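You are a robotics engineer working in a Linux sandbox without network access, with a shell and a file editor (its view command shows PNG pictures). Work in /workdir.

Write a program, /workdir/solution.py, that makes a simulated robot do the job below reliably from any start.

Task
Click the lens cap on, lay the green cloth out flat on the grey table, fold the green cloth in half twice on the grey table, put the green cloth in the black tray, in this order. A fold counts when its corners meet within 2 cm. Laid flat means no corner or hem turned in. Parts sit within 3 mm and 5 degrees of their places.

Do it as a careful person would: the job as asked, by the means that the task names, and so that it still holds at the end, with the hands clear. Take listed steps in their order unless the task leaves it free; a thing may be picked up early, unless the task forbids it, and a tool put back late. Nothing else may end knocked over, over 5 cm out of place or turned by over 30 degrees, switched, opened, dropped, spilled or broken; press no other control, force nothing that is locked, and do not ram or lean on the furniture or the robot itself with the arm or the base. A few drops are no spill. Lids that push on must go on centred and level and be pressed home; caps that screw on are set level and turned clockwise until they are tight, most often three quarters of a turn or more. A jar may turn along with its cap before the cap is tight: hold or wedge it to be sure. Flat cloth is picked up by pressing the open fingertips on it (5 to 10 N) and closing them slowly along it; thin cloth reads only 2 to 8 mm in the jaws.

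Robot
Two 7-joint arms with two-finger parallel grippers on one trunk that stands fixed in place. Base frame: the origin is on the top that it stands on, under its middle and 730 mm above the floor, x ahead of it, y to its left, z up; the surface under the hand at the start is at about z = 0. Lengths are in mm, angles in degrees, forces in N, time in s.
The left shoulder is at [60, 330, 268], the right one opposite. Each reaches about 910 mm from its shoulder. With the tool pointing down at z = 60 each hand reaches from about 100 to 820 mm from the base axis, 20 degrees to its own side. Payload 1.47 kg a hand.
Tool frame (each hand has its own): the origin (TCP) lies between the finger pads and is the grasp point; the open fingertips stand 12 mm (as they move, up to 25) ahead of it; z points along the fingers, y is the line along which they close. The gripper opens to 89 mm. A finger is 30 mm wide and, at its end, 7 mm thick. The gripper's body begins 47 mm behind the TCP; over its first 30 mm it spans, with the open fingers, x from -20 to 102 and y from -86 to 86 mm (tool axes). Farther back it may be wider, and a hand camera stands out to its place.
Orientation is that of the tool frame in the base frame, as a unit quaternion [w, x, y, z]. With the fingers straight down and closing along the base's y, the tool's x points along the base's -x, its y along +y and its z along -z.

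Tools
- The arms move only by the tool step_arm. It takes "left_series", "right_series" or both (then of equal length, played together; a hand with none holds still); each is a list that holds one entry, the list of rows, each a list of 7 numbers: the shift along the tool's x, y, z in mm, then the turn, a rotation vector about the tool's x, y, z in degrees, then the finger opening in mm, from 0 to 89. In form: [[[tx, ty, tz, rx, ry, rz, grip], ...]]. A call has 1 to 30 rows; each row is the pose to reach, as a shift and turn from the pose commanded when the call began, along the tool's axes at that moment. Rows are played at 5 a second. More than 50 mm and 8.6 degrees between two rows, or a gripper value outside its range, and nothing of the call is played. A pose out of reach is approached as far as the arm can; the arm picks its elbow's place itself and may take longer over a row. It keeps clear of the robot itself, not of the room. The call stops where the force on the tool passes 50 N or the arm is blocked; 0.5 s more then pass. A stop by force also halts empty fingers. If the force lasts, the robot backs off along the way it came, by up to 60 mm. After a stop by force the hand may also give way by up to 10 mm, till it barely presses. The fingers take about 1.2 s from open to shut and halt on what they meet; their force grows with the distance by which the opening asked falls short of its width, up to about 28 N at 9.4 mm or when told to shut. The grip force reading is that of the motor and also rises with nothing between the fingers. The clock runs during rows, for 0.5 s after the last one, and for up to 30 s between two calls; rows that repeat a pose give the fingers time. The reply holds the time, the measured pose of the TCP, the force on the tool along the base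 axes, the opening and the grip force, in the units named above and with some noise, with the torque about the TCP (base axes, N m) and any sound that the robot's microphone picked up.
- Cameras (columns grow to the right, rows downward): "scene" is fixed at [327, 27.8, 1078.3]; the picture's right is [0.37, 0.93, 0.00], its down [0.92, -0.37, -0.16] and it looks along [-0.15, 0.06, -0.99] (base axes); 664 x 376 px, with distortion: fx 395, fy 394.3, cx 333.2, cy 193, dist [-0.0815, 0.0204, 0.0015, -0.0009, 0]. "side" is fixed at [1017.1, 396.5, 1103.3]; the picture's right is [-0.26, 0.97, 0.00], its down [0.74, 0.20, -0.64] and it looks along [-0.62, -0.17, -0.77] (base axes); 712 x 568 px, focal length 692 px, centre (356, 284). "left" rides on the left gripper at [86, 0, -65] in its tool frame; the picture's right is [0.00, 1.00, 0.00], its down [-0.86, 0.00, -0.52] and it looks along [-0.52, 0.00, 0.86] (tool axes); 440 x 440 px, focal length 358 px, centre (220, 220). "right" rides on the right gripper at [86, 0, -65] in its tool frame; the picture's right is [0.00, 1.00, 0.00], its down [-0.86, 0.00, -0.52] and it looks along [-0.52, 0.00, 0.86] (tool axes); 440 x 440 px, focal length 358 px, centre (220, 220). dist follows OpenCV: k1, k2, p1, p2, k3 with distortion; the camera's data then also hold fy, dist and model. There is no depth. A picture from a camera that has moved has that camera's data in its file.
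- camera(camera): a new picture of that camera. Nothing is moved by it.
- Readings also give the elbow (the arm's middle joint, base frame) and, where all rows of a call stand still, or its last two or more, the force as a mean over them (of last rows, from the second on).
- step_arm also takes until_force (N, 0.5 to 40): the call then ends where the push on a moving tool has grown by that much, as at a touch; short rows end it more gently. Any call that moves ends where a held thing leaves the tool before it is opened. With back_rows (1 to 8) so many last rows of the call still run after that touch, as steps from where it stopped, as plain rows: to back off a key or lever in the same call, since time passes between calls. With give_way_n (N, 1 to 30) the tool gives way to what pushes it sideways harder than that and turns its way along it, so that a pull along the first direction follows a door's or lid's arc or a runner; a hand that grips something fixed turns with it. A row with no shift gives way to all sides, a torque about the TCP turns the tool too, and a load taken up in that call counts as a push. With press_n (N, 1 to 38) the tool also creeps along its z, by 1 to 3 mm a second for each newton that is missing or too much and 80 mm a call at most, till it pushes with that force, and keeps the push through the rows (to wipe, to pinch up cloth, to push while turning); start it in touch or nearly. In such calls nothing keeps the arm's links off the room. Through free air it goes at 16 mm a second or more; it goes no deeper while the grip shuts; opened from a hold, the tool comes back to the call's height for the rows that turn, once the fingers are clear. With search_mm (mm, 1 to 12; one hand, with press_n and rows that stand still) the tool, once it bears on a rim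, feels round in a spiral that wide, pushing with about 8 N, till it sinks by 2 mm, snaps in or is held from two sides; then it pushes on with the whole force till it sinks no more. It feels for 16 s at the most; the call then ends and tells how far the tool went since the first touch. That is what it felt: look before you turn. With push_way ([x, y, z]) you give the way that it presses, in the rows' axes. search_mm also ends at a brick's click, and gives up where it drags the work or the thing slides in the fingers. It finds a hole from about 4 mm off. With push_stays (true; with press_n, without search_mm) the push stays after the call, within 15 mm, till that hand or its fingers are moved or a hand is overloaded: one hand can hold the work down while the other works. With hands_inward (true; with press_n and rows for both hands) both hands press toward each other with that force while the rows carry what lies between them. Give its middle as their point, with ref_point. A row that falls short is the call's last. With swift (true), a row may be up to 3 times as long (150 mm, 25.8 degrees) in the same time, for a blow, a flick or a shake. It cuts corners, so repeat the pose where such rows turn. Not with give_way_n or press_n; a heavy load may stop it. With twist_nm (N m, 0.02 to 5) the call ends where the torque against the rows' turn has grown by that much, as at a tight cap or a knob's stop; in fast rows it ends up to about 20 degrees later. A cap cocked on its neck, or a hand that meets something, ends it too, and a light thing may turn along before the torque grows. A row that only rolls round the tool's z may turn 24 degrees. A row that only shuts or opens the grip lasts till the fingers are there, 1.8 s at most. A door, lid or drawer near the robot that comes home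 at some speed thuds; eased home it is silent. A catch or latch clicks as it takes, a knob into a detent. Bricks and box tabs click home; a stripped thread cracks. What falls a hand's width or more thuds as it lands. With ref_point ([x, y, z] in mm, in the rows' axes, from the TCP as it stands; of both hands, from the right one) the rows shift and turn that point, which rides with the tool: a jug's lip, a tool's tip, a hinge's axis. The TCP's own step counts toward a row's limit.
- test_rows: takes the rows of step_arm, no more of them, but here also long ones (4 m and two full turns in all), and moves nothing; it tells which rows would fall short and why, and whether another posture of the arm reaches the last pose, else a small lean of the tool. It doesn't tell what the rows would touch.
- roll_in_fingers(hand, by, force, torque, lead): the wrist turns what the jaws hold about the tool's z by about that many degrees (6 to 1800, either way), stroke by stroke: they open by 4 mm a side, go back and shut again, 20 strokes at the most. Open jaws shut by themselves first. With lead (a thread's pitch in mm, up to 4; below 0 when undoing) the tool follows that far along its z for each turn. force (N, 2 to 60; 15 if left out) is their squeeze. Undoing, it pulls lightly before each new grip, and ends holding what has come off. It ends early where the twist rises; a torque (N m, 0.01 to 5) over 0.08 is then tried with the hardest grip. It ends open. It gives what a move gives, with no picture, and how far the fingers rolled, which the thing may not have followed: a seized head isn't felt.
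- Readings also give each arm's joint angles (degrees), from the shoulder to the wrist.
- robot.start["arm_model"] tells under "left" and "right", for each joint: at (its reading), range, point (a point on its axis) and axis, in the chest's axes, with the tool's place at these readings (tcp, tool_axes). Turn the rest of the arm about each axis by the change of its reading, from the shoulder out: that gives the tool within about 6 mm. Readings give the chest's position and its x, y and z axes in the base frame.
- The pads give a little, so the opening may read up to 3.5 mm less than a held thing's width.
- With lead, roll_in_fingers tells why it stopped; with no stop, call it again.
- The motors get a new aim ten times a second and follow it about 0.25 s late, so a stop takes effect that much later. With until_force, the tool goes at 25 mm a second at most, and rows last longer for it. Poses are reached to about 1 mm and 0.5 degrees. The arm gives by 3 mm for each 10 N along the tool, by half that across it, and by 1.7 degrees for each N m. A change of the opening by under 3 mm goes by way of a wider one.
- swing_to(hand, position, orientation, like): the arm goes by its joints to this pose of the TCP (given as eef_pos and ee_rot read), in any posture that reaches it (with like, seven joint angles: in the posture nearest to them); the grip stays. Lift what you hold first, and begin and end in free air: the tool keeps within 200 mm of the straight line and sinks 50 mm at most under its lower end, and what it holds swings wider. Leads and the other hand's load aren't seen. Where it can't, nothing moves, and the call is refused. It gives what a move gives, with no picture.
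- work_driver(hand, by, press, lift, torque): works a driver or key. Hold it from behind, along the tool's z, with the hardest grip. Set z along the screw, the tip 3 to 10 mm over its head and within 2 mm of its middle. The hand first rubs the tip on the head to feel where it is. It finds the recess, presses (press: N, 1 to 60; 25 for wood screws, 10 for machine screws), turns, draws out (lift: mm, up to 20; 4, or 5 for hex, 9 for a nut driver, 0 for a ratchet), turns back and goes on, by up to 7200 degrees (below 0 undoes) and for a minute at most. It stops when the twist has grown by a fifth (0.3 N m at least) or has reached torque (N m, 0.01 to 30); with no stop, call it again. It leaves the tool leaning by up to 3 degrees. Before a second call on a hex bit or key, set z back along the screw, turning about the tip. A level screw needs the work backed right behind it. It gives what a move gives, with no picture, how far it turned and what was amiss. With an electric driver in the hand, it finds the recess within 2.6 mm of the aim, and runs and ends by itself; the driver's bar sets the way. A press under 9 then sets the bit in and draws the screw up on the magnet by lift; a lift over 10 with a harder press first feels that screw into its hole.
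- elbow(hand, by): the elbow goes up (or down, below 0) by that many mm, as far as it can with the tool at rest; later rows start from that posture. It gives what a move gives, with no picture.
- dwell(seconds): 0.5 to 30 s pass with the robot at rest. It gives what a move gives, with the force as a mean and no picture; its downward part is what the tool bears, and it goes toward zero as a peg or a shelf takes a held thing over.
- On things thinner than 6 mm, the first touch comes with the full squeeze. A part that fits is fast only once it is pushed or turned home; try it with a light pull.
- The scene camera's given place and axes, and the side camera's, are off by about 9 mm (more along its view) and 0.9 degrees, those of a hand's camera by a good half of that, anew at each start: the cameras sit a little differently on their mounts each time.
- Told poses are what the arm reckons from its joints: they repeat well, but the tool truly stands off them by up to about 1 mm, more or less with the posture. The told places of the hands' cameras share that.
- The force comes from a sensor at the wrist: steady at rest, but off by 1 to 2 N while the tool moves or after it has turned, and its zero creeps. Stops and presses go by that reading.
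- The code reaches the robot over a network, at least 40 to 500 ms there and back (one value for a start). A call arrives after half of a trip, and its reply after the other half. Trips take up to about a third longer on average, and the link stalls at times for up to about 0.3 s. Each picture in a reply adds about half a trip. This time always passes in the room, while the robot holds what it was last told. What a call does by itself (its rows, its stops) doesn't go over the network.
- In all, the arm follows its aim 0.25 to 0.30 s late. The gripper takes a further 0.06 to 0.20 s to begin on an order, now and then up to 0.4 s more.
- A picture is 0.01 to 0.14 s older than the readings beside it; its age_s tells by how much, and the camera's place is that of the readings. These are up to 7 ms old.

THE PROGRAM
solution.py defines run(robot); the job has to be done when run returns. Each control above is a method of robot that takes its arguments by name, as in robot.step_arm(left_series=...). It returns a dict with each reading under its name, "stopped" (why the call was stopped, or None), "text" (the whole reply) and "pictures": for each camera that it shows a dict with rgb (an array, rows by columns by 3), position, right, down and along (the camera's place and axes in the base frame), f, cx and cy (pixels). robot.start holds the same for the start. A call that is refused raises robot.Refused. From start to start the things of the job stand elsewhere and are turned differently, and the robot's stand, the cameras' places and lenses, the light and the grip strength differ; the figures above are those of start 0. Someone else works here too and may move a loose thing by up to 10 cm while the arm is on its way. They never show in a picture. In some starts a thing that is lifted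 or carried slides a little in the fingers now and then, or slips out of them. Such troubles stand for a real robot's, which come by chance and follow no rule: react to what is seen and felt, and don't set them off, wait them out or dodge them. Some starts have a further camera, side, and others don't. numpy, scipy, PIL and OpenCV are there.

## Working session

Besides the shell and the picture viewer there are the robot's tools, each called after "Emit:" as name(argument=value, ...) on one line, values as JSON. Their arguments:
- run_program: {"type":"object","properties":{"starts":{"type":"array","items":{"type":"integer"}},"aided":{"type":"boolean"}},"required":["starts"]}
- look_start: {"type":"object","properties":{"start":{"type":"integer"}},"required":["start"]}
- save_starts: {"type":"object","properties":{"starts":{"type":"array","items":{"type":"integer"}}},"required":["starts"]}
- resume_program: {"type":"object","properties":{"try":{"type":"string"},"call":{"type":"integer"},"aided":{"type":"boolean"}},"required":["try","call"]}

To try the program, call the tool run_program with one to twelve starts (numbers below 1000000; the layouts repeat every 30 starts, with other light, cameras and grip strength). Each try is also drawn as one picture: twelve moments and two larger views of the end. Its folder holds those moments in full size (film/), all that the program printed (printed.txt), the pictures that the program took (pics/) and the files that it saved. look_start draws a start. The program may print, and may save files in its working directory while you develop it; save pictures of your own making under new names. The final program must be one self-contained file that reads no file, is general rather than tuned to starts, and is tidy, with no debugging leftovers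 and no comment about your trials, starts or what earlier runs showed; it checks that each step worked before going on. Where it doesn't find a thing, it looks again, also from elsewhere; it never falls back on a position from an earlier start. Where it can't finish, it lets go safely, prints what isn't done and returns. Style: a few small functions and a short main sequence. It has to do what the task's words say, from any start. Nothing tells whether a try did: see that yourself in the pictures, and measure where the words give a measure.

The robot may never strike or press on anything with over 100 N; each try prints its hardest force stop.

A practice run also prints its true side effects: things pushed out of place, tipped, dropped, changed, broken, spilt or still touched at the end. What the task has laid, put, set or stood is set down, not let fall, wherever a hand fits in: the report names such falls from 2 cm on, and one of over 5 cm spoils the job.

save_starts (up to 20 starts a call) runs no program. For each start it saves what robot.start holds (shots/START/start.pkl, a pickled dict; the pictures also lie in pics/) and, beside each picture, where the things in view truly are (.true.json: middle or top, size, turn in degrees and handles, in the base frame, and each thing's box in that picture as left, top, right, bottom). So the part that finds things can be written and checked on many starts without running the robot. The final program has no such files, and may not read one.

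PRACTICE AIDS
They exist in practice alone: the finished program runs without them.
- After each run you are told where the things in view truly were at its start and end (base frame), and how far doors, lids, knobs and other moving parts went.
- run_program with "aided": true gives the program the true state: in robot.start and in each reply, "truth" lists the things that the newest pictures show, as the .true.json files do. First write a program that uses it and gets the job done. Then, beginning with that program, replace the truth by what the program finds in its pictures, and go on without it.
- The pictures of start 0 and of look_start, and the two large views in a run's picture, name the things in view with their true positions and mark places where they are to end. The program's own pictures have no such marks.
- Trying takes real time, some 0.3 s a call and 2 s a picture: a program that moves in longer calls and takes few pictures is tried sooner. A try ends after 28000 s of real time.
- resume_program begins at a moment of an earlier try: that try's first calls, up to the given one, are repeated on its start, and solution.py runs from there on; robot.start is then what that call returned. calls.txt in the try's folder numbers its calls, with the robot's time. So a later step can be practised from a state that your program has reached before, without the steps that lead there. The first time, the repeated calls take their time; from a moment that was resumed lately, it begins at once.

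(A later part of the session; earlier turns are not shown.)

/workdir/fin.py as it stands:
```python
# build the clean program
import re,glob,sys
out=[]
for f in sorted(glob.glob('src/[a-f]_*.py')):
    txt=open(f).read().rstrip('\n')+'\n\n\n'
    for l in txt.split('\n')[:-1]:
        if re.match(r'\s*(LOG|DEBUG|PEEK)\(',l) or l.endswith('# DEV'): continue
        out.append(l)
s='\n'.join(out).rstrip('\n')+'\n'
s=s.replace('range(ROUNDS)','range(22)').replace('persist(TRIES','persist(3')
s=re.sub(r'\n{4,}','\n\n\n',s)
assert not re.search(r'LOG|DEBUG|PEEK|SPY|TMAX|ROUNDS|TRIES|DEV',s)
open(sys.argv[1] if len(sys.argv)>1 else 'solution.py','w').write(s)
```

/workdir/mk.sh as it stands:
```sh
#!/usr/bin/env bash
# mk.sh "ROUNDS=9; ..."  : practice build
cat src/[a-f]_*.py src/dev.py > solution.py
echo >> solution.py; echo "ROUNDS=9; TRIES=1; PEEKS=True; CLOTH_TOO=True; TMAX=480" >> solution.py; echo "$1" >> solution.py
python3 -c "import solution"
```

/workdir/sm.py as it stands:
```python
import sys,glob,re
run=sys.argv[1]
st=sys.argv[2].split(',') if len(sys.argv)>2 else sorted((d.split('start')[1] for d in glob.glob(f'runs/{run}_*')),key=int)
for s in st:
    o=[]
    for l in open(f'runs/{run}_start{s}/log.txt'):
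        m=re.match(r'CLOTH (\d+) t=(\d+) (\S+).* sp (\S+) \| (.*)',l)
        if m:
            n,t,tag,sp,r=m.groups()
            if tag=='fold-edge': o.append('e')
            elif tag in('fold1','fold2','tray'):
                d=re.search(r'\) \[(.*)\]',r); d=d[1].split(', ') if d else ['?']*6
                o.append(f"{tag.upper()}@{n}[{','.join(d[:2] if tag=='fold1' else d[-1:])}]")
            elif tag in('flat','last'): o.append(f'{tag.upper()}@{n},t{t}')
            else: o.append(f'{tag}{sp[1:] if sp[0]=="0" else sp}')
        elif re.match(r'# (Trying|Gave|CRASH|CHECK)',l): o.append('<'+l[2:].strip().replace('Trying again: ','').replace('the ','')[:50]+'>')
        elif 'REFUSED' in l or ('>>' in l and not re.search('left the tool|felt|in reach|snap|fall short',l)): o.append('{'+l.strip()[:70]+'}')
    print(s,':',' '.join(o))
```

Emit:
run_program(starts=[130,121,126,129,77,75,85,86,90,91,92,93], aided=true)

```text
start 130: the program ran to its end; ended at 91 s after 31 calls; force stops 0; side effects: none; picture: runs/043_start130/film.png
truly, at the start (base frame, mm): camera lens middle [209.0, 336.0, 30.0], turned 54.0 degrees; lens cap middle [269.0, 408.0, 8.0], turned 105.0 degrees; green cloth middle [447.0, 239.0, 24.0], its own corners [[378.0, 220.0, 5.0], [447.0, 257.0, 5.0], [589.0, 248.0, 5.0], [379.0, 260.0, 5.0]], 26% lying open; grey table top [-7.0, 35.0, 0.0], turned 45.0 degrees; cloth tray top [474.0, 219.0, 4.0], turned 40.0 degrees; black tray middle [474.0, 219.0, 15.0], turned 40.0 degrees
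truly, at the end (base frame, mm): camera lens middle [209.0, 336.0, 30.0], turned 54.0 degrees; lens cap middle [269.0, 408.0, 8.0], turned 105.0 degrees; green cloth middle [453.0, 252.0, 17.0], its own corners [[389.0, 225.0, 5.0], [460.0, 264.0, 5.0], [597.0, 254.0, 5.0], [386.0, 278.0, 5.0]], 28% lying open; grey table top [-7.0, 35.0, 0.0], turned 45.0 degrees; cloth tray top [474.0, 219.0, 4.0], turned 40.0 degrees; black tray middle [474.0, 219.0, 15.0], turned 40.0 degrees

start 121: the program ran to its end; ended at 87 s after 30 calls; force stops 0; side effects: none; picture: runs/043_start121/film.png
truly, at the start (base frame, mm): camera lens middle [204.0, 321.0, 30.0], turned 68.0 degrees; lens cap middle [204.0, 513.0, 8.0], turned -152.0 degrees; green cloth middle [443.0, 241.0, 24.0], its own corners [[376.0, 219.0, 5.0], [454.0, 250.0, 5.0], [584.0, 273.0, 1.0], [360.0, 304.0, 5.0]], 27% lying open; grey table top [-7.0, 35.0, 0.0], turned 45.0 degrees; cloth tray top [409.0, 209.0, 4.0], turned 40.0 degrees; black tray middle [409.0, 209.0, 15.0], turned 40.0 degrees
truly, at the end (base frame, mm): camera lens middle [204.0, 321.0, 30.0], turned 68.0 degrees; lens cap middle [204.0, 513.0, 8.0], turned -152.0 degrees; green cloth middle [448.0, 250.0, 21.0], its own corners [[382.0, 227.0, 5.0], [464.0, 252.0, 5.0], [585.0, 274.0, 1.0], [370.0, 328.0, 5.0]], 29% lying open; grey table top [-7.0, 35.0, 0.0], turned 45.0 degrees; cloth tray top [409.0, 209.0, 4.0], turned 40.0 degrees; black tray middle [409.0, 209.0, 15.0], turned 40.0 degrees

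start 126: the program ran to its end; ended at 94 s after 31 calls; force stops 0; side effects: none; picture: runs/043_start126/film.png
truly, at the start (base frame, mm): camera lens middle [110.0, 231.0, 30.0], turned -78.0 degrees; lens cap middle [231.0, 375.0, 8.0], turned 38.0 degrees; green cloth middle [444.0, 234.0, 26.0], its own corners [[376.0, 217.0, 5.0], [449.0, 249.0, 5.0], [574.0, 266.0, 1.0], [383.0, 269.0, 5.0]], 21% lying open; grey table top [-7.0, 35.0, 0.0], turned 45.0 degrees; cloth tray top [415.0, 177.0, 4.0], turned 42.0 degrees; black tray middle [415.0, 177.0, 15.0], turned 42.0 degrees
truly, at the end (base frame, mm): camera lens middle [110.0, 231.0, 30.0], turned -78.0 degrees; lens cap middle [231.0, 375.0, 8.0], turned 38.0 degrees; green cloth middle [448.0, 244.0, 19.0], its own corners [[388.0, 227.0, 5.0], [458.0, 255.0, 5.0], [568.0, 267.0, 1.0], [384.0, 300.0, 5.0]], 24% lying open; grey table top [-7.0, 35.0, 0.0], turned 45.0 degrees; cloth tray top [416.0, 177.0, 4.0], turned 42.0 degrees; black tray middle [416.0, 177.0, 15.0], turned 42.0 degrees

start 129: the program ran to its end; ended at 92 s after 31 calls; force stops 0; side effects: none; picture: runs/043_start129/film.png
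truly, at the start (base frame, mm): camera lens middle [154.0, 232.0, 30.0], turned -57.0 degrees; lens cap middle [249.0, 471.0, 8.0], turned -161.0 degrees; green cloth middle [450.0, 236.0, 26.0], its own corners [[372.0, 215.0, 5.0], [445.0, 259.0, 5.0], [589.0, 267.0, 14.0], [400.0, 263.0, 5.0]], 21% lying open; grey table top [-7.0, 35.0, 0.0], turned 45.0 degrees; cloth tray top [435.0, 194.0, 4.0], turned 51.0 degrees; black tray middle [435.0, 194.0, 15.0], turned 51.0 degrees
truly, at the end (base frame, mm): camera lens middle [154.0, 232.0, 30.0], turned -57.0 degrees; lens cap middle [249.0, 471.0, 8.0], turned -161.0 degrees; green cloth middle [454.0, 251.0, 18.0], its own corners [[374.0, 227.0, 5.0], [454.0, 273.0, 5.0], [581.0, 281.0, 1.0], [399.0, 308.0, 5.0]], 22% lying open; grey table top [-7.0, 35.0, 0.0], turned 45.0 degrees; cloth tray top [435.0, 194.0, 4.0], turned 51.0 degrees; black tray middle [435.0, 194.0, 15.0], turned 51.0 degrees

start 77: the program ran to its end; ended at 92 s after 31 calls; force stops 0; side effects: none; picture: runs/043_start77/film.png
truly, at the start (base frame, mm): camera lens middle [225.0, 405.0, 30.0], turned -98.0 degrees; lens cap middle [263.0, 310.0, 8.0], turned -53.0 degrees; green cloth middle [452.0, 232.0, 27.0], its own corners [[377.0, 218.0, 5.0], [457.0, 251.0, 5.0], [590.0, 271.0, 1.0], [421.0, 259.0, 27.0]], 19% lying open; grey table top [-7.0, 35.0, 0.0], turned 45.0 degrees; cloth tray top [397.0, 159.0, 4.0], turned 55.0 degrees; black tray middle [397.0, 159.0, 15.0], turned 55.0 degrees
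truly, at the end (base frame, mm): camera lens middle [225.0, 405.0, 30.0], turned -98.0 degrees; lens cap middle [263.0, 310.0, 8.0], turned -53.0 degrees; green cloth middle [457.0, 243.0, 18.0], its own corners [[397.0, 243.0, 5.0], [471.0, 260.0, 5.0], [575.0, 287.0, 1.0], [409.0, 276.0, 19.0]], 19% lying open; grey table top [-7.0, 35.0, 0.0], turned 45.0 degrees; cloth tray top [407.0, 173.0, 4.0], turned 55.0 degrees; black tray middle [407.0, 173.0, 15.0], turned 55.0 degrees

start 75: the program ran to its end; ended at 90 s after 31 calls; force stops 0; side effects: none; picture: runs/043_start75/film.png
truly, at the start (base frame, mm): camera lens middle [49.0, 194.0, 30.0], turned -86.0 degrees; lens cap middle [240.0, 444.0, 8.0], turned 15.0 degrees; green cloth middle [452.0, 233.0, 29.0], its own corners [[370.0, 206.0, 5.0], [444.0, 262.0, 5.0], [595.0, 292.0, 1.0], [387.0, 235.0, 58.0]], 20% lying open; grey table top [-7.0, 35.0, 0.0], turned 45.0 degrees; cloth tray top [343.0, 182.0, 4.0], turned 51.0 degrees; black tray middle [343.0, 182.0, 15.0], turned 51.0 degrees
truly, at the end (base frame, mm): camera lens middle [49.0, 194.0, 30.0], turned -86.0 degrees; lens cap middle [240.0, 444.0, 8.0], turned 15.0 degrees; green cloth middle [462.0, 248.0, 20.0], its own corners [[380.0, 228.0, 5.0], [463.0, 282.0, 5.0], [583.0, 295.0, 1.0], [395.0, 258.0, 17.0]], 19% lying open; grey table top [-7.0, 35.0, 0.0], turned 45.0 degrees; black tray middle [359.0, 199.0, 15.0], turned 52.0 degrees

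start 85: the program ran to its end; ended at 90 s after 31 calls; force stops 0; side effects: none; picture: runs/043_start85/film.png
truly, at the start (base frame, mm): camera lens middle [147.0, 192.0, 30.0], turned -52.0 degrees; lens cap middle [243.0, 460.0, 8.0], turned 150.0 degrees; green cloth middle [447.0, 243.0, 23.0], its own corners [[376.0, 218.0, 5.0], [460.0, 253.0, 5.0], [592.0, 284.0, 32.0], [372.0, 281.0, 5.0]], 26% lying open; grey table top [-7.0, 35.0, 0.0], turned 45.0 degrees; cloth tray top [410.0, 279.0, 4.0], turned 49.0 degrees; black tray middle [410.0, 279.0, 15.0], turned 49.0 degrees
truly, at the end (base frame, mm): camera lens middle [147.0, 192.0, 30.0], turned -52.0 degrees; lens cap middle [243.0, 460.0, 8.0], turned 150.0 degrees; green cloth middle [456.0, 258.0, 18.0], its own corners [[384.0, 219.0, 5.0], [470.0, 264.0, 5.0], [590.0, 301.0, 38.0], [377.0, 299.0, 5.0]], 26% lying open; grey table top [-7.0, 35.0, 0.0], turned 45.0 degrees; cloth tray top [410.0, 280.0, 4.0], turned 50.0 degrees; black tray middle [410.0, 280.0, 15.0], turned 50.0 degrees

start 86: the program ran to its end; ended at 81 s after 31 calls; force stops 0; side effects: none; picture: runs/043_start86/film.png
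truly, at the start (base frame, mm): camera lens middle [177.0, 300.0, 30.0], turned 140.0 degrees; lens cap middle [280.0, 427.0, 8.0], turned 42.0 degrees; green cloth middle [445.0, 240.0, 24.0], its own corners [[374.0, 210.0, 5.0], [454.0, 249.0, 5.0], [589.0, 261.0, 25.0], [371.0, 279.0, 5.0]], 26% lying open; grey table top [-7.0, 35.0, 0.0], turned 45.0 degrees; cloth tray top [448.0, 193.0, 4.0], turned 44.0 degrees; black tray middle [448.0, 193.0, 15.0], turned 44.0 degrees
truly, at the end (base frame, mm): camera lens middle [177.0, 300.0, 30.0], turned 140.0 degrees; lens cap middle [280.0, 427.0, 8.0], turned 42.0 degrees; green cloth middle [456.0, 251.0, 17.0], its own corners [[377.0, 220.0, 5.0], [467.0, 261.0, 5.0], [590.0, 260.0, 25.0], [383.0, 292.0, 5.0]], 26% lying open; grey table top [-7.0, 35.0, 0.0], turned 45.0 degrees; cloth tray top [448.0, 193.0, 4.0], turned 44.0 degrees; black tray middle [448.0, 193.0, 15.0], turned 44.0 degrees

start 90: the program ran to its end; ended at 84 s after 31 calls; force stops 0; side effects: none; picture: runs/043_start90/film.png
truly, at the start (base frame, mm): camera lens middle [180.0, 265.0, 30.0], turned -104.0 degrees; lens cap middle [254.0, 322.0, 8.0], turned -72.0 degrees; green cloth middle [444.0, 239.0, 26.0], its own corners [[374.0, 211.0, 5.0], [444.0, 258.0, 5.0], [586.0, 252.0, 34.0], [368.0, 276.0, 5.0]], 26% lying open; cloth tray top [439.0, 202.0, 4.0], turned 44.0 degrees; black tray middle [439.0, 202.0, 15.0], turned 44.0 degrees
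truly, at the end (base frame, mm): camera lens middle [180.0, 265.0, 30.0], turned -104.0 degrees; lens cap middle [254.0, 322.0, 8.0], turned -72.0 degrees; green cloth middle [451.0, 259.0, 19.0], its own corners [[378.0, 220.0, 5.0], [453.0, 274.0, 5.0], [590.0, 255.0, 32.0], [380.0, 299.0, 5.0]], 27% lying open; cloth tray top [440.0, 203.0, 4.0], turned 44.0 degrees; black tray middle [440.0, 203.0, 15.0], turned 44.0 degrees

start 91: the program ran to its end; ended at 83 s after 31 calls; force stops 0; side effects: none; picture: runs/043_start91/film.png
truly, at the start (base frame, mm): camera lens middle [204.0, 321.0, 30.0], turned 68.0 degrees; lens cap middle [204.0, 513.0, 8.0], turned -152.0 degrees; green cloth middle [443.0, 241.0, 24.0], its own corners [[376.0, 219.0, 5.0], [454.0, 250.0, 5.0], [584.0, 273.0, 1.0], [360.0, 304.0, 5.0]], 27% lying open; grey table top [-7.0, 35.0, 0.0], turned 45.0 degrees; cloth tray top [409.0, 209.0, 4.0], turned 40.0 degrees; black tray middle [409.0, 209.0, 15.0], turned 40.0 degrees
truly, at the end (base frame, mm): camera lens middle [204.0, 321.0, 30.0], turned 68.0 degrees; lens cap middle [204.0, 513.0, 8.0], turned -152.0 degrees; green cloth middle [451.0, 255.0, 21.0], its own corners [[384.0, 231.0, 5.0], [467.0, 256.0, 5.0], [586.0, 274.0, 1.0], [372.0, 330.0, 5.0]], 30% lying open; grey table top [-7.0, 35.0, 0.0], turned 45.0 degrees; cloth tray top [409.0, 210.0, 4.0], turned 40.0 degrees; black tray middle [409.0, 210.0, 15.0], turned 40.0 degrees

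start 92: the program ran to its end; ended at 88 s after 31 calls; force stops 0; side effects: none; picture: runs/043_start92/film.png
truly, at the start (base frame, mm): camera lens middle [137.0, 234.0, 30.0], turned 94.0 degrees; lens cap middle [374.0, 422.0, 8.0], turned -143.0 degrees; green cloth middle [446.0, 238.0, 25.0], its own corners [[374.0, 218.0, 5.0], [443.0, 260.0, 5.0], [595.0, 261.0, 5.0], [385.0, 235.0, 5.0]], 25% lying open; grey table top [-7.0, 35.0, 0.0], turned 45.0 degrees; cloth tray top [472.0, 227.0, 4.0], turned 45.0 degrees; black tray middle [472.0, 227.0, 15.0], turned 45.0 degrees
truly, at the end (base frame, mm): camera lens middle [137.0, 234.0, 30.0], turned 94.0 degrees; lens cap middle [374.0, 422.0, 8.0], turned -143.0 degrees; green cloth middle [453.0, 254.0, 16.0], its own corners [[376.0, 223.0, 5.0], [454.0, 273.0, 5.0], [610.0, 278.0, 11.0], [376.0, 281.0, 5.0]], 29% lying open; grey table top [-7.0, 35.0, 0.0], turned 45.0 degrees; cloth tray top [472.0, 228.0, 4.0], turned 45.0 degrees; black tray middle [472.0, 228.0, 15.0], turned 45.0 degrees

start 93: the program ran to its end; ended at 93 s after 31 calls; force stops 0; side effects: none; picture: runs/043_start93/film.png
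truly, at the start (base frame, mm): camera lens middle [186.0, 83.0, 30.0], turned -47.0 degrees; lens cap middle [314.0, 503.0, 8.0], turned -145.0 degrees; green cloth middle [449.0, 235.0, 25.0], its own corners [[373.0, 208.0, 5.0], [446.0, 255.0, 5.0], [590.0, 257.0, 29.0], [398.0, 262.0, 5.0]], 22% lying open; grey table top [-7.0, 35.0, 0.0], turned 45.0 degrees; cloth tray top [438.0, 199.0, 4.0], turned 44.0 degrees; black tray middle [438.0, 199.0, 15.0], turned 44.0 degrees
truly, at the end (base frame, mm): camera lens middle [186.0, 83.0, 30.0], turned -47.0 degrees; lens cap middle [314.0, 503.0, 8.0], turned -145.0 degrees; green cloth middle [455.0, 252.0, 18.0], its own corners [[376.0, 224.0, 5.0], [458.0, 268.0, 5.0], [583.0, 281.0, 1.0], [403.0, 305.0, 5.0]], 23% lying open; grey table top [-7.0, 35.0, 0.0], turned 45.0 degrees; cloth tray top [439.0, 199.0, 4.0], turned 44.0 degrees; black tray middle [439.0, 199.0, 15.0], turned 44.0 degrees
```

```bash
cd /workdir; python3 sm.py 043; python3 fc.py 043 | grep -v "^sd"
```

```text
75 : 
77 : 
85 : 
86 : 
90 : 
91 : 
92 : 
93 : 
121 : 
126 : 
129 : 
130 : 
fold1 (outward u, outward v, z): a-A | b-B | zA zB
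numpy/_core/fromnumeric.py:3860: RuntimeWarning: Mean of empty slice.
  return _methods._mean(a, axis=axis, dtype=dtype,
numpy/_core/_methods.py:144: RuntimeWarning: invalid value encountered in scalar divide
  ret = ret.dtype.type(ret / rcount)
numpy/_core/_methods.py:222: RuntimeWarning: Degrees of freedom <= 0 for slice
  ret = _var(a, axis=axis, dtype=dtype, out=out, ddof=ddof,
numpy/_core/_methods.py:180: RuntimeWarning: invalid value encountered in divide
  arrmean = um.true_divide(arrmean, div, out=arrmean,
numpy/_core/_methods.py:214: RuntimeWarning: invalid value encountered in scalar divide
  ret = ret.dtype.type(ret / rcount)
Traceback (most recent call last):
  File "/workdir/fc.py", line 25, in <module>
    print(f'{d:13s}',' '.join(f'{v:4.0f}'+(' |' if i%3==2 else '') for i,v in enumerate(r)))
                                                                              ~~~~~~~~~^^^
TypeError: 'numpy.float64' object is not iterable
```

```bash
cd /workdir && sed -i "s/replace('persist(TRIES','persist(3')/replace('(TRIES,','(3,')/" fin.py && python3 fin.py final.py && bash mk.sh "ROUNDS=22; TMAX=720; TRIES=1; PEEKS=('prepat','patted')" && tail -5 solution.py && grep -c "def trial" solution.py; rm -rf runs/043_*
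```

```text
    except Exception: LOG('CRASH',traceback.format_exc())


ROUNDS=9; TRIES=1; PEEKS=True; CLOTH_TOO=True; TMAX=480
ROUNDS=22; TMAX=720; TRIES=1; PEEKS=('prepat','patted')
0
```

Emit:
run_program(starts=[130,121,126,129,77,75,85,86,90,91,92,93], aided=true)

```text
start 130: the program ran to its end; ended at 590 s after 277 calls; force stops 0; side effects: none; picture: runs/044_start130/film.png
truly, at the start (base frame, mm): camera lens middle [209.0, 336.0, 30.0], turned 54.0 degrees; lens cap middle [269.0, 408.0, 8.0], turned 105.0 degrees; green cloth middle [447.0, 239.0, 24.0], its own corners [[378.0, 220.0, 5.0], [447.0, 257.0, 5.0], [589.0, 248.0, 5.0], [379.0, 260.0, 5.0]], 26% lying open; grey table top [-7.0, 35.0, 0.0], turned 45.0 degrees; cloth tray top [474.0, 219.0, 4.0], turned 40.0 degrees; black tray middle [474.0, 219.0, 15.0], turned 40.0 degrees
truly, at the end (base frame, mm): camera lens middle [209.0, 336.0, 30.0], turned 54.0 degrees; lens cap middle [209.0, 336.0, 61.0], turned 86.0 degrees; green cloth middle [477.0, 241.0, 10.0], its own corners [[481.0, 138.0, 6.0], [462.0, 150.0, 13.0], [479.0, 136.0, 12.0], [473.0, 134.0, 8.0]], 26% lying open; grey table top [-7.0, 35.0, 0.0], turned 45.0 degrees; cloth tray top [469.0, 221.0, 4.0], turned 41.0 degrees

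start 121: the program ran to its end; ended at 698 s after 331 calls; force stops 0; side effects: none; picture: runs/044_start121/film.png
truly, at the start (base frame, mm): camera lens middle [204.0, 321.0, 30.0], turned 68.0 degrees; lens cap middle [204.0, 513.0, 8.0], turned -152.0 degrees; green cloth middle [443.0, 241.0, 24.0], its own corners [[376.0, 219.0, 5.0], [454.0, 250.0, 5.0], [584.0, 273.0, 1.0], [360.0, 304.0, 5.0]], 27% lying open; grey table top [-7.0, 35.0, 0.0], turned 45.0 degrees; cloth tray top [409.0, 209.0, 4.0], turned 40.0 degrees; black tray middle [409.0, 209.0, 15.0], turned 40.0 degrees
truly, at the end (base frame, mm): camera lens middle [205.0, 321.0, 30.0], turned 68.0 degrees; lens cap middle [205.0, 321.0, 60.0], turned 150.0 degrees; green cloth middle [422.0, 225.0, 9.0], its own corners [[416.0, 116.0, 5.0], [410.0, 123.0, 11.0], [408.0, 122.0, 13.0], [417.0, 126.0, 15.0]], 27% lying open; grey table top [-7.0, 35.0, 0.0], turned 45.0 degrees; cloth tray top [407.0, 212.0, 4.0], turned 40.0 degrees

start 126: the program ran to its end; ended at 774 s after 322 calls; force stops 0; side effects: cloth tray was pushed out of place; picture: runs/044_start126/film.png
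truly, at the start (base frame, mm): camera lens middle [110.0, 231.0, 30.0], turned -78.0 degrees; lens cap middle [231.0, 375.0, 8.0], turned 38.0 degrees; green cloth middle [444.0, 234.0, 26.0], its own corners [[376.0, 217.0, 5.0], [449.0, 249.0, 5.0], [574.0, 266.0, 1.0], [383.0, 269.0, 5.0]], 21% lying open; grey table top [-7.0, 35.0, 0.0], turned 45.0 degrees; cloth tray top [415.0, 177.0, 4.0], turned 42.0 degrees; black tray middle [415.0, 177.0, 15.0], turned 42.0 degrees
truly, at the end (base frame, mm): camera lens middle [110.0, 231.0, 30.0], turned -78.0 degrees; lens cap middle [110.0, 231.0, 60.0], turned -37.0 degrees; green cloth middle [388.0, 216.0, 5.0], its own corners [[357.0, 146.0, 4.0], [342.0, 67.0, 3.0], [573.0, 151.0, 6.0], [443.0, 417.0, 5.0]], 64% lying open; grey table top [-7.0, 35.0, 0.0], turned 45.0 degrees; cloth tray top [245.0, -84.0, 4.0], turned 46.0 degrees; black tray middle [245.0, -84.0, 15.0], turned 46.0 degrees

start 129: the program ran to its end; ended at 481 s after 226 calls; force stops 0; side effects: none; picture: runs/044_start129/film.png
truly, at the start (base frame, mm): camera lens middle [154.0, 232.0, 30.0], turned -57.0 degrees; lens cap middle [249.0, 471.0, 8.0], turned -161.0 degrees; green cloth middle [450.0, 236.0, 26.0], its own corners [[372.0, 215.0, 5.0], [445.0, 259.0, 5.0], [589.0, 267.0, 14.0], [400.0, 263.0, 5.0]], 21% lying open; grey table top [-7.0, 35.0, 0.0], turned 45.0 degrees; cloth tray top [435.0, 194.0, 4.0], turned 51.0 degrees; black tray middle [435.0, 194.0, 15.0], turned 51.0 degrees
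truly, at the end (base frame, mm): camera lens middle [155.0, 231.0, 30.0], turned -57.0 degrees; lens cap middle [155.0, 231.0, 60.0], turned 111.0 degrees; green cloth middle [443.0, 212.0, 8.0], its own corners [[453.0, 106.0, 11.0], [453.0, 109.0, 12.0], [455.0, 109.0, 14.0], [455.0, 106.0, 10.0]], 26% lying open; grey table top [-7.0, 35.0, 0.0], turned 45.0 degrees; cloth tray top [430.0, 193.0, 4.0], turned 51.0 degrees

start 77: the program ran to its end; ended at 434 s after 198 calls; force stops 0; side effects: none; picture: runs/044_start77/film.png
truly, at the start (base frame, mm): camera lens middle [225.0, 405.0, 30.0], turned -98.0 degrees; lens cap middle [263.0, 310.0, 8.0], turned -53.0 degrees; green cloth middle [452.0, 232.0, 27.0], its own corners [[377.0, 218.0, 5.0], [457.0, 251.0, 5.0], [590.0, 271.0, 1.0], [421.0, 259.0, 27.0]], 19% lying open; grey table top [-7.0, 35.0, 0.0], turned 45.0 degrees; cloth tray top [397.0, 159.0, 4.0], turned 55.0 degrees; black tray middle [397.0, 159.0, 15.0], turned 55.0 degrees
truly, at the end (base frame, mm): camera lens middle [225.0, 405.0, 30.0], turned -98.0 degrees; lens cap middle [225.0, 405.0, 60.0], turned -53.0 degrees; green cloth middle [409.0, 182.0, 8.0], its own corners [[432.0, 81.0, 10.0], [429.0, 76.0, 7.0], [436.0, 79.0, 6.0], [441.0, 82.0, 5.0]], 27% lying open; grey table top [-7.0, 35.0, 0.0], turned 45.0 degrees; cloth tray top [396.0, 161.0, 4.0], turned 54.0 degrees

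start 75: the program ran to its end; ended at 660 s after 313 calls; force stops 0; side effects: none; picture: runs/044_start75/film.png
truly, at the start (base frame, mm): camera lens middle [49.0, 194.0, 30.0], turned -86.0 degrees; lens cap middle [240.0, 444.0, 8.0], turned 15.0 degrees; green cloth middle [452.0, 233.0, 29.0], its own corners [[370.0, 206.0, 5.0], [444.0, 262.0, 5.0], [595.0, 292.0, 1.0], [387.0, 235.0, 58.0]], 20% lying open; grey table top [-7.0, 35.0, 0.0], turned 45.0 degrees; cloth tray top [343.0, 182.0, 4.0], turned 51.0 degrees; black tray middle [343.0, 182.0, 15.0], turned 51.0 degrees
truly, at the end (base frame, mm): camera lens middle [48.0, 195.0, 30.0], turned -86.0 degrees; lens cap middle [48.0, 195.0, 60.0], turned -113.0 degrees; green cloth middle [353.0, 205.0, 11.0], its own corners [[361.0, 99.0, 9.0], [361.0, 102.0, 8.0], [358.0, 103.0, 5.0], [365.0, 107.0, 11.0]], 25% lying open; grey table top [-7.0, 35.0, 0.0], turned 45.0 degrees; cloth tray top [340.0, 184.0, 4.0], turned 51.0 degrees

start 85: the program ran to its end; ended at 447 s after 212 calls; force stops 0; side effects: none; picture: runs/044_start85/film.png
truly, at the start (base frame, mm): camera lens middle [147.0, 192.0, 30.0], turned -52.0 degrees; lens cap middle [243.0, 460.0, 8.0], turned 150.0 degrees; green cloth middle [447.0, 243.0, 23.0], its own corners [[376.0, 218.0, 5.0], [460.0, 253.0, 5.0], [592.0, 284.0, 32.0], [372.0, 281.0, 5.0]], 26% lying open; grey table top [-7.0, 35.0, 0.0], turned 45.0 degrees; cloth tray top [410.0, 279.0, 4.0], turned 49.0 degrees; black tray middle [410.0, 279.0, 15.0], turned 49.0 degrees
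truly, at the end (base frame, mm): camera lens middle [148.0, 192.0, 30.0], turned -52.0 degrees; lens cap middle [148.0, 192.0, 60.0], turned 58.0 degrees; green cloth middle [419.0, 301.0, 8.0], its own corners [[424.0, 199.0, 11.0], [423.0, 196.0, 10.0], [419.0, 193.0, 5.0], [427.0, 196.0, 5.0]], 26% lying open; grey table top [-7.0, 35.0, 0.0], turned 45.0 degrees; cloth tray top [403.0, 276.0, 4.0], turned 49.0 degrees

start 86: the program ran to its end; ended at 614 s after 324 calls; force stops 0; side effects: none; picture: runs/044_start86/film.png
truly, at the start (base frame, mm): camera lens middle [177.0, 300.0, 30.0], turned 140.0 degrees; lens cap middle [280.0, 427.0, 8.0], turned 42.0 degrees; green cloth middle [445.0, 240.0, 24.0], its own corners [[374.0, 210.0, 5.0], [454.0, 249.0, 5.0], [589.0, 261.0, 25.0], [371.0, 279.0, 5.0]], 26% lying open; grey table top [-7.0, 35.0, 0.0], turned 45.0 degrees; cloth tray top [448.0, 193.0, 4.0], turned 44.0 degrees; black tray middle [448.0, 193.0, 15.0], turned 44.0 degrees
truly, at the end (base frame, mm): camera lens middle [177.0, 301.0, 30.0], turned 140.0 degrees; lens cap middle [177.0, 301.0, 60.0], turned 25.0 degrees; green cloth middle [454.0, 215.0, 9.0], its own corners [[453.0, 108.0, 9.0], [454.0, 111.0, 12.0], [454.0, 114.0, 19.0], [459.0, 106.0, 7.0]], 26% lying open; grey table top [-7.0, 35.0, 0.0], turned 45.0 degrees; cloth tray top [444.0, 192.0, 4.0], turned 45.0 degrees

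start 90: the program ran to its end; ended at 703 s after 357 calls; force stops 0; side effects: none; picture: runs/044_start90/film.png
truly, at the start (base frame, mm): camera lens middle [180.0, 265.0, 30.0], turned -104.0 degrees; lens cap middle [254.0, 322.0, 8.0], turned -72.0 degrees; green cloth middle [444.0, 239.0, 26.0], its own corners [[374.0, 211.0, 5.0], [444.0, 258.0, 5.0], [586.0, 252.0, 34.0], [368.0, 276.0, 5.0]], 26% lying open; cloth tray top [439.0, 202.0, 4.0], turned 44.0 degrees; black tray middle [439.0, 202.0, 15.0], turned 44.0 degrees
truly, at the end (base frame, mm): camera lens middle [180.0, 265.0, 30.0], turned -104.0 degrees; lens cap middle [180.0, 265.0, 60.0], turned -113.0 degrees; green cloth middle [450.0, 223.0, 11.0], its own corners [[447.0, 114.0, 12.0], [437.0, 122.0, 10.0], [439.0, 121.0, 8.0], [452.0, 120.0, 13.0]], 25% lying open; grey table top [-7.0, 35.0, 0.0], turned 45.0 degrees; cloth tray top [434.0, 204.0, 4.0], turned 44.0 degrees

start 91: the program ran to its end; ended at 607 s after 322 calls; force stops 0; side effects: none; picture: runs/044_start91/film.png
truly, at the start (base frame, mm): camera lens middle [204.0, 321.0, 30.0], turned 68.0 degrees; lens cap middle [204.0, 513.0, 8.0], turned -152.0 degrees; green cloth middle [443.0, 241.0, 24.0], its own corners [[376.0, 219.0, 5.0], [454.0, 250.0, 5.0], [584.0, 273.0, 1.0], [360.0, 304.0, 5.0]], 27% lying open; grey table top [-7.0, 35.0, 0.0], turned 45.0 degrees; cloth tray top [409.0, 209.0, 4.0], turned 40.0 degrees; black tray middle [409.0, 209.0, 15.0], turned 40.0 degrees
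truly, at the end (base frame, mm): camera lens middle [203.0, 322.0, 30.0], turned 68.0 degrees; lens cap middle [203.0, 322.0, 60.0], turned 153.0 degrees; green cloth middle [418.0, 227.0, 9.0], its own corners [[409.0, 124.0, 16.0], [408.0, 123.0, 12.0], [411.0, 122.0, 11.0], [417.0, 138.0, 5.0]], 26% lying open; grey table top [-7.0, 35.0, 0.0], turned 45.0 degrees; cloth tray top [407.0, 210.0, 4.0], turned 40.0 degrees

start 92: the program ran to its end; ended at 577 s after 290 calls; force stops 0; side effects: none; picture: runs/044_start92/film.png
truly, at the start (base frame, mm): camera lens middle [137.0, 234.0, 30.0], turned 94.0 degrees; lens cap middle [374.0, 422.0, 8.0], turned -143.0 degrees; green cloth middle [446.0, 238.0, 25.0], its own corners [[374.0, 218.0, 5.0], [443.0, 260.0, 5.0], [595.0, 261.0, 5.0], [385.0, 235.0, 5.0]], 25% lying open; grey table top [-7.0, 35.0, 0.0], turned 45.0 degrees; cloth tray top [472.0, 227.0, 4.0], turned 45.0 degrees; black tray middle [472.0, 227.0, 15.0], turned 45.0 degrees
truly, at the end (base frame, mm): camera lens middle [138.0, 233.0, 30.0], turned 94.0 degrees; lens cap middle [138.0, 233.0, 60.0], turned 137.0 degrees; green cloth middle [482.0, 248.0, 10.0], its own corners [[484.0, 141.0, 11.0], [487.0, 149.0, 21.0], [483.0, 144.0, 5.0], [481.0, 146.0, 7.0]], 26% lying open; grey table top [-7.0, 35.0, 0.0], turned 45.0 degrees; cloth tray top [468.0, 230.0, 4.0], turned 46.0 degrees

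start 93: the program ran to its end; ended at 756 s after 329 calls; force stops 0; side effects: cloth tray was pushed out of place; picture: runs/044_start93/film.png
truly, at the start (base frame, mm): camera lens middle [186.0, 83.0, 30.0], turned -47.0 degrees; lens cap middle [314.0, 503.0, 8.0], turned -145.0 degrees; green cloth middle [449.0, 235.0, 25.0], its own corners [[373.0, 208.0, 5.0], [446.0, 255.0, 5.0], [590.0, 257.0, 29.0], [398.0, 262.0, 5.0]], 22% lying open; grey table top [-7.0, 35.0, 0.0], turned 45.0 degrees; cloth tray top [438.0, 199.0, 4.0], turned 44.0 degrees; black tray middle [438.0, 199.0, 15.0], turned 44.0 degrees
truly, at the end (base frame, mm): camera lens middle [186.0, 84.0, 30.0], turned -47.0 degrees; lens cap middle [186.0, 84.0, 60.0], turned 118.0 degrees; green cloth middle [445.0, 213.0, 2.0], its own corners [[437.0, -7.0, 1.0], [225.0, 223.0, 6.0], [446.0, 435.0, 6.0], [655.0, 201.0, 2.0]], 98% lying open; grey table top [-7.0, 35.0, 0.0], turned 45.0 degrees; cloth tray top [247.0, -89.0, 4.0], turned 47.0 degrees; black tray middle [247.0, -89.0, 15.0], turned 47.0 degrees
```

```bash
cd /workdir; python3 sm.py 044; python3 fc.py 044 | grep -v "^sd" | awk '/^pre/{s=1} /^(fold|tray)/{s=0} !s'; for s in 130 91 90 92 86 121; do echo == $s; grep -E "^PEEK|CLOTH.* (flat|iron|fold1|fold2|tray|last)" runs/044_start$s/log.txt | tail -14 | grep -v -E "CLOTH.* (fold1|fold2|tray)" | cut -c1-130; done
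```

```text
75 : tips.21 tips.52 tips.58 tips.43 corner.47 <cloth didn't come along> corner.18 tips.31 tips.58 hem.80 FLAT@221,t460 e FOLD1@245[6,11] e FOLD2@269[10] e e TRAY@304[10]
77 : tips.21 tips.53 hem.85 FLAT@114,t233 e FOLD1@138[5,9] e FOLD2@162[10] e TRAY@189[12]
85 : corner.28 tips.34 tips.43 hem.85 FLAT@128,t258 e FOLD1@152[4,8] e FOLD2@176[10] e TRAY@203[9]
86 : <cap is not in fingers> corner.26 tips.28 <cloth didn't come along> tips.28 tips.35 corner.26 tips.34 <cloth didn't come along> tips.36 tips.59 hem.76 hem.89 FLAT@240,t446 e FOLD1@264[5,9] e FOLD2@288[15] e TRAY@315[15]
90 : tips.27 <cloth didn't come along> corner.29 corner.26 <cloth didn't come along> corner.26 tips.24 <cloth didn't come along> tips.24 corner.25 tips.42 <cloth didn't come along> tips.41 tips.30 <cloth didn't come along> corner.30 tips.42 tips.52 hem.79 FLAT@266,t523 e FOLD1@290[5,13] e FOLD2@314[17] e e TRAY@348[15]
91 : corner.30 tips.27 tips.53 hem.85 iron1.01 hem1.02 iron1.03 comb1.03 iron1.03 hem1.03 iron1.03 FLAT@238,t434 e FOLD1@262[9,17] e FOLD2@286[19] e TRAY@313[21]
92 : <cap is not in fingers> corner.26 tips.36 <cloth didn't come along> tips.57 tips.80 tips.80 tips.80 tips.76 hem.78 FLAT@206,t403 e FOLD1@230[6,7] e FOLD2@254[15] e TRAY@281[18]
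93 : corner.23 tips.26 tips.55 <cloth didn't come along> tips.56 tips.44 corner.55 <cloth didn't come along> corner.57 tips.36 tips.34 tips.33 corner.33 tips.31 tips.39 tips.30 tips.54 tips.50 hem.74 LAST@321,t743 <Gave up, as cloth won't lie flat. Not done: laying> <cloth lies in tray's way> <cloth lies in tray's way> <Gave up, as cloth lies in tray's way. Not done: sl>
121 : <cap is not in fingers> corner.29 tips.32 tips.52 tips.44 <cloth didn't come along> tips.42 <cloth didn't come along> corner.43 <cloth didn't come along> corner.42 tips.26 tips.45 slide.94 hem.94 FLAT@239,t492 e FOLD1@263[4,16] e e FOLD2@296[12] e TRAY@322[15]
126 : corner.22 tips.28 tips.37 corner.29 tips.28 tips.47 tips.75 tips.69 tips.65 <cloth didn't come along> corner.24 tips.37 tips.50 tips.65 tips.42 tips.62 corner.66 tips.38 LAST@314,t760 <Gave up, as cloth won't lie flat. Not done: laying> <cloth lies in tray's way> <cloth lies in tray's way> <Gave up, as cloth lies in tray's way. Not done: sl>
129 : corner.22 tips.39 <cloth didn't come along> tips.39 hem.85 FLAT@126,t257 e FOLD1@150[3,6] e e FOLD2@183[5] e e TRAY@217[5]
130 : corner.27 <cloth didn't come along> corner.28 tips.34 tips.50 hem.68 hem.77 FLAT@167,t347 e <hem is not flat in fingers> e e FOLD1@209[9,23] e FOLD2@233[22] e e TRAY@268[24]
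fold1 (outward u, outward v, z): a-A | b-B | zA zB
044_start121    -6   -3   14 |    0   -3    2 |    1    2
044_start129     1   -1    3 |   -3   -5    2 |   10    1
044_start130    -1    9    2 |   16  -12   11 |    3    1
044_start75      4   -4   10 |    5    2    2 |    1    8
044_start77      5    4    7 |    2   -3    4 |    1    2
044_start85     -1    7    3 |    2   -2    3 |    1    5
044_start86     -1   -2    4 |    0   -4    8 |    2    1
044_start90     -7   -3   10 |    4   -1    3 |    8    1
044_start91      7   14    7 |    2   -6    7 |    1    5
044_start92     -2   -1    7 |    4   -1    5 |    3    1
median          -1   -1    7 |    2   -3    4 |    2    2
fold2 (outward u, outward v, z): a-A | b-A | B-A | zA max
044_start121    -6    2    6 |   -3    2    8 |    1   -7    9 |    1   12
044_start129    -1    1    1 |   -3   -1    3 |    1   -2    5 |    4    5
044_start130    -1    9    4 |    5    1    8 |  -17    5    8 |    1   22
044_start75      1    0    2 |    6    4    4 |    3   -6    5 |    1   10
044_start77      5    3    1 |   -1   10    2 |    0    5    4 |    1   10
044_start85     -1    6    0 |    6    1    3 |    4   -1    5 |    1   10
044_start86     -1    0    4 |   -2   -3    8 |   -1   -5   14 |    1   15
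044_start90     -4    2    3 |   10    0    5 |   10   -7    7 |    6   17
044_start91      9   13    5 |    8   16    7 |    8   14    9 |    1   19
044_start92     -4    2    3 |    5    3    4 |    3   -5   14 |    1   15
median          -1    2    3 |    5    2    4 |    2   -4    8 |    1   13
tray (outward u, outward v, z): a-A | b-A | B-A | zA max
044_start121   -10    0    6 |  -10    1    8 |   -8   -8   10 |    5   15
044_start129    -2    3    1 |   -3    0    2 |   -3   -1    4 |   10    5
044_start130    -1    8    2 |    1    2    6 |  -22    6    7 |    6   24
044_start75      3   -1    3 |    6    2    4 |    3   -7    6 |    5   10
044_start77     -2    4    1 |   -6   10    2 |   -6    5    5 |    5   12
044_start85     -3    8    0 |   -3    3    5 |   -5    1    6 |    5    9
044_start86     -5    3    2 |   -7    0    5 |   -9   -2   12 |    7   15
044_start90     -1    0    2 |   10   -2    4 |   10  -10    5 |    8   15
044_start91      9   15    6 |    7   17    7 |    7   16   11 |    5   21
044_start92     -3    0    2 |    2    0    5 |    0   -8   16 |    5   18
median          -2    3    2 |   -1    2    5 |   -4   -2    6 |    5   15
== 130
PEEK 127 prepat ([[600, -303, 1], [289, -282, 2], [307, -40, 14], [612, -69, 8]], 0.75, 15.0) max 394
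PEEK 131 patted ([[600, -303, 1], [289, -282, 2], [310, -34, 12], [613, -70, 7]], 0.75, 18.0) max 396
PEEK 152 prepat ([[612, -59, 4], [302, -53, 5], [293, -334, -30], [608, -339, -37]], 0.91, 10.0) max 423
PEEK 156 patted ([[612, -59, 4], [302, -53, 5], [293, -334, -30], [608, -339, -37]], 0.91, 10.0) max 423
CLOTH 167 t=347 flat sp 1.02 | ([[610, -7, 3], [302, -2, 4], [291, -315, 1], [608, -320, 1]], 0.99, 10.0) 
PEEK 200 prepat ([[609, -28, 3], [296, -46, 1], [309, -30, 12], [618, -28, 5]], 0.51, 14.0) max 323
PEEK 204 patted ([[610, -28, 3], [296, -46, 1], [308, -30, 12], [619, -29, 5]], 0.51, 14.0) max 323
PEEK 224 prepat ([[327, -42, 1], [343, -37, 10], [322, -42, 12], [328, -34, 4]], 0.26, 25.0) max 22
PEEK 228 patted ([[327, -43, 1], [344, -38, 9], [322, -42, 9], [328, -34, 5]], 0.26, 25.0) max 22
PEEK 259 prepat ([[79, -305, 6], [73, -284, 13], [77, -305, 14], [71, -304, 8]], 0.26, 33.0) max 23
PEEK 263 patted ([[79, -304, 6], [73, -282, 13], [77, -305, 12], [71, -303, 8]], 0.26, 33.0) max 24
== 91
CLOTH 189 t=350 iron sp 1.03 | ([[304, -324, 1], [300, -11, 8], [612, -2, 1], [595, -300, 16]], 1.0, 16.0) 
PEEK 212 prepat ([[308, -58, 7], [311, -331, -40], [622, -341, -37], [603, -66, 1]], 0.88, 10.0) max 425
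PEEK 216 patted ([[308, -57, 5], [311, -331, -40], [622, -341, -37], [604, -66, 1]], 0.88, 10.0) max 425
CLOTH 227 t=418 iron sp 1.03 | ([[308, -5, 6], [306, -320, 1], [622, -320, 1], [601, -20, 1]], 0.99, 10.0) 
CLOTH 238 t=434 flat sp 1.03 | ([[308, -4, 6], [308, -319, 1], [622, -320, 1], [606, -18, 1]], 0.98, 7.0) 
PEEK 253 prepat ([[298, -40, 6], [304, -40, 15], [614, -44, 9], [598, -52, 1]], 0.5, 16.0) max 316
PEEK 257 patted ([[298, -40, 5], [304, -38, 12], [614, -45, 8], [600, -52, 1]], 0.51, 16.0) max 316
PEEK 277 prepat ([[325, -40, 10], [325, -38, 8], [324, -41, 6], [333, -54, 1]], 0.26, 20.0) max 19
PEEK 281 patted ([[325, -40, 10], [325, -38, 8], [324, -41, 6], [333, -54, 1]], 0.26, 18.0) max 19
PEEK 304 prepat ([[65, -303, 16], [64, -303, 12], [66, -305, 11], [81, -297, 5]], 0.27, 28.0) max 20
PEEK 308 patted ([[65, -303, 16], [64, -303, 12], [66, -305, 11], [81, -296, 5]], 0.27, 28.0) max 21
== 90
PEEK 251 prepat ([[336, -337, -37], [645, -335, -24], [647, -53, 11], [335, -54, 1]], 0.89, 12.0) max 424
PEEK 255 patted ([[336, -337, -37], [645, -335, -24], [647, -53, 11], [334, -54, 1]], 0.89, 12.0) max 424
CLOTH 266 t=523 flat sp 1.00 | ([[334, -323, 1], [645, -315, 1], [646, -6, 11], [333, -8, 1]], 0.99, 12.0) 
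PEEK 281 prepat ([[340, -32, 5], [648, -40, 20], [651, -34, 11], [339, -36, 1]], 0.5, 20.0) max 312
PEEK 285 patted ([[339, -33, 4], [649, -41, 18], [652, -34, 8], [338, -37, 1]], 0.5, 18.0) max 314
PEEK 305 prepat ([[344, -33, 12], [358, -31, 10], [352, -33, 6], [345, -41, 16]], 0.27, 20.0) max 17
PEEK 309 patted ([[344, -33, 11], [358, -31, 9], [354, -33, 6], [344, -40, 13]], 0.27, 19.0) max 17
PEEK 339 prepat ([[69, -303, 13], [66, -291, 11], [67, -293, 8], [76, -303, 15]], 0.26, 26.0) max 16
PEEK 343 patted ([[69, -303, 12], [67, -292, 10], [67, -293, 8], [77, -303, 13]], 0.26, 26.0) max 15
== 92
PEEK 191 prepat ([[276, -347, -11], [301, -40, 5], [602, -47, 4], [590, -351, -21]], 0.94, 14.0) max 443
PEEK 195 patted ([[276, -347, -12], [300, -41, 4], [603, -47, 4], [590, -351, -21]], 0.94, 13.0) max 444
CLOTH 206 t=403 flat sp 1.00 | ([[274, -298, 1], [301, 12, 2], [602, 4, 6], [588, -310, 3]], 0.97, 12.0) 
PEEK 221 prepat ([[306, -36, 19], [305, -42, 1], [615, -28, 3], [616, -30, 10]], 0.5, 21.0) max 311
PEEK 225 patted ([[304, -35, 6], [303, -39, 1], [618, -30, 3], [617, -32, 10]], 0.51, 14.0) max 315
PEEK 245 prepat ([[308, -25, 7], [310, -33, 17], [314, -27, 1], [317, -26, 5]], 0.26, 19.0) max 18
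PEEK 249 patted ([[308, -25, 5], [310, -33, 15], [313, -28, 1], [317, -26, 4]], 0.26, 19.0) max 15
PEEK 272 prepat ([[66, -302, 11], [74, -300, 23], [66, -300, 5], [66, -297, 8]], 0.26, 23.0) max 20
PEEK 276 patted ([[66, -302, 10], [74, -300, 21], [66, -300, 5], [66, -297, 7]], 0.26, 23.0) max 18
== 86
PEEK 200 prepat ([[605, -65, 32], [305, -91, 4], [269, -324, 5], [583, -342, -23]], 0.85, 32.0) max 425
PEEK 204 patted ([[605, -57, 25], [305, -92, 4], [269, -324, 5], [583, -342, -23]], 0.85, 25.0) max 430
PEEK 225 prepat ([[616, -343, -35], [303, -329, -37], [303, -57, 2], [612, -58, 6]], 0.88, 8.0) max 426
PEEK 229 patted ([[615, -342, -35], [303, -329, -37], [302, -57, 1], [614, -59, 7]], 0.88, 8.0) max 425
CLOTH 240 t=446 flat sp 1.01 | ([[612, -320, 10], [300, -320, 1], [301, -6, 1], [612, -9, 7]], 0.99, 12.0) 
PEEK 255 prepat ([[609, -39, 6], [303, -37, 10], [297, -37, 1], [611, -38, 2]], 0.51, 12.0) max 314
PEEK 259 patted ([[610, -40, 6], [301, -37, 9], [297, -37, 1], [612, -39, 2]], 0.51, 11.0) max 315
PEEK 279 prepat ([[313, -42, 5], [315, -45, 10], [314, -47, 16], [313, -41, 1]], 0.26, 20.0) max 16
PEEK 283 patted ([[314, -42, 5], [315, -45, 9], [314, -47, 15], [313, -42, 1]], 0.26, 20.0) max 15
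PEEK 306 prepat ([[68, -300, 9], [71, -298, 12], [74, -297, 19], [71, -305, 8]], 0.25, 31.0) max 14
PEEK 310 patted ([[68, -300, 9], [71, -298, 12], [73, -296, 19], [71, -305, 7]], 0.25, 32.0) max 15
== 121
PEEK 224 prepat ([[611, -59, 1], [613, -349, -29], [304, -352, -36], [305, -58, 2]], 0.9, 13.0) max 426
PEEK 228 patted ([[614, -61, 1], [612, -347, -31], [304, -352, -36], [305, -59, 2]], 0.9, 11.0) max 427
CLOTH 239 t=492 flat sp 1.02 | ([[613, -12, 1], [607, -319, 1], [298, -320, 7], [303, -6, 2]], 0.99, 11.0) 
PEEK 254 prepat ([[617, -33, 1], [614, -39, 15], [308, -34, 4], [305, -35, 2]], 0.51, 15.0) max 312
PEEK 258 patted ([[617, -33, 1], [614, -39, 15], [307, -35, 4], [304, -35, 2]], 0.51, 15.0) max 313
PEEK 287 prepat ([[317, -35, 1], [323, -33, 9], [320, -33, 11], [316, -42, 13]], 0.25, 24.0) max 14
PEEK 291 patted ([[317, -35, 1], [323, -33, 7], [320, -33, 9], [316, -42, 10]], 0.25, 19.0) max 12
PEEK 313 prepat ([[67, -313, 5], [66, -304, 13], [64, -305, 15], [74, -306, 16]], 0.27, 27.0) max 15
PEEK 317 patted ([[66, -314, 5], [66, -304, 11], [65, -304, 13], [74, -306, 15]], 0.27, 27.0) max 15
```

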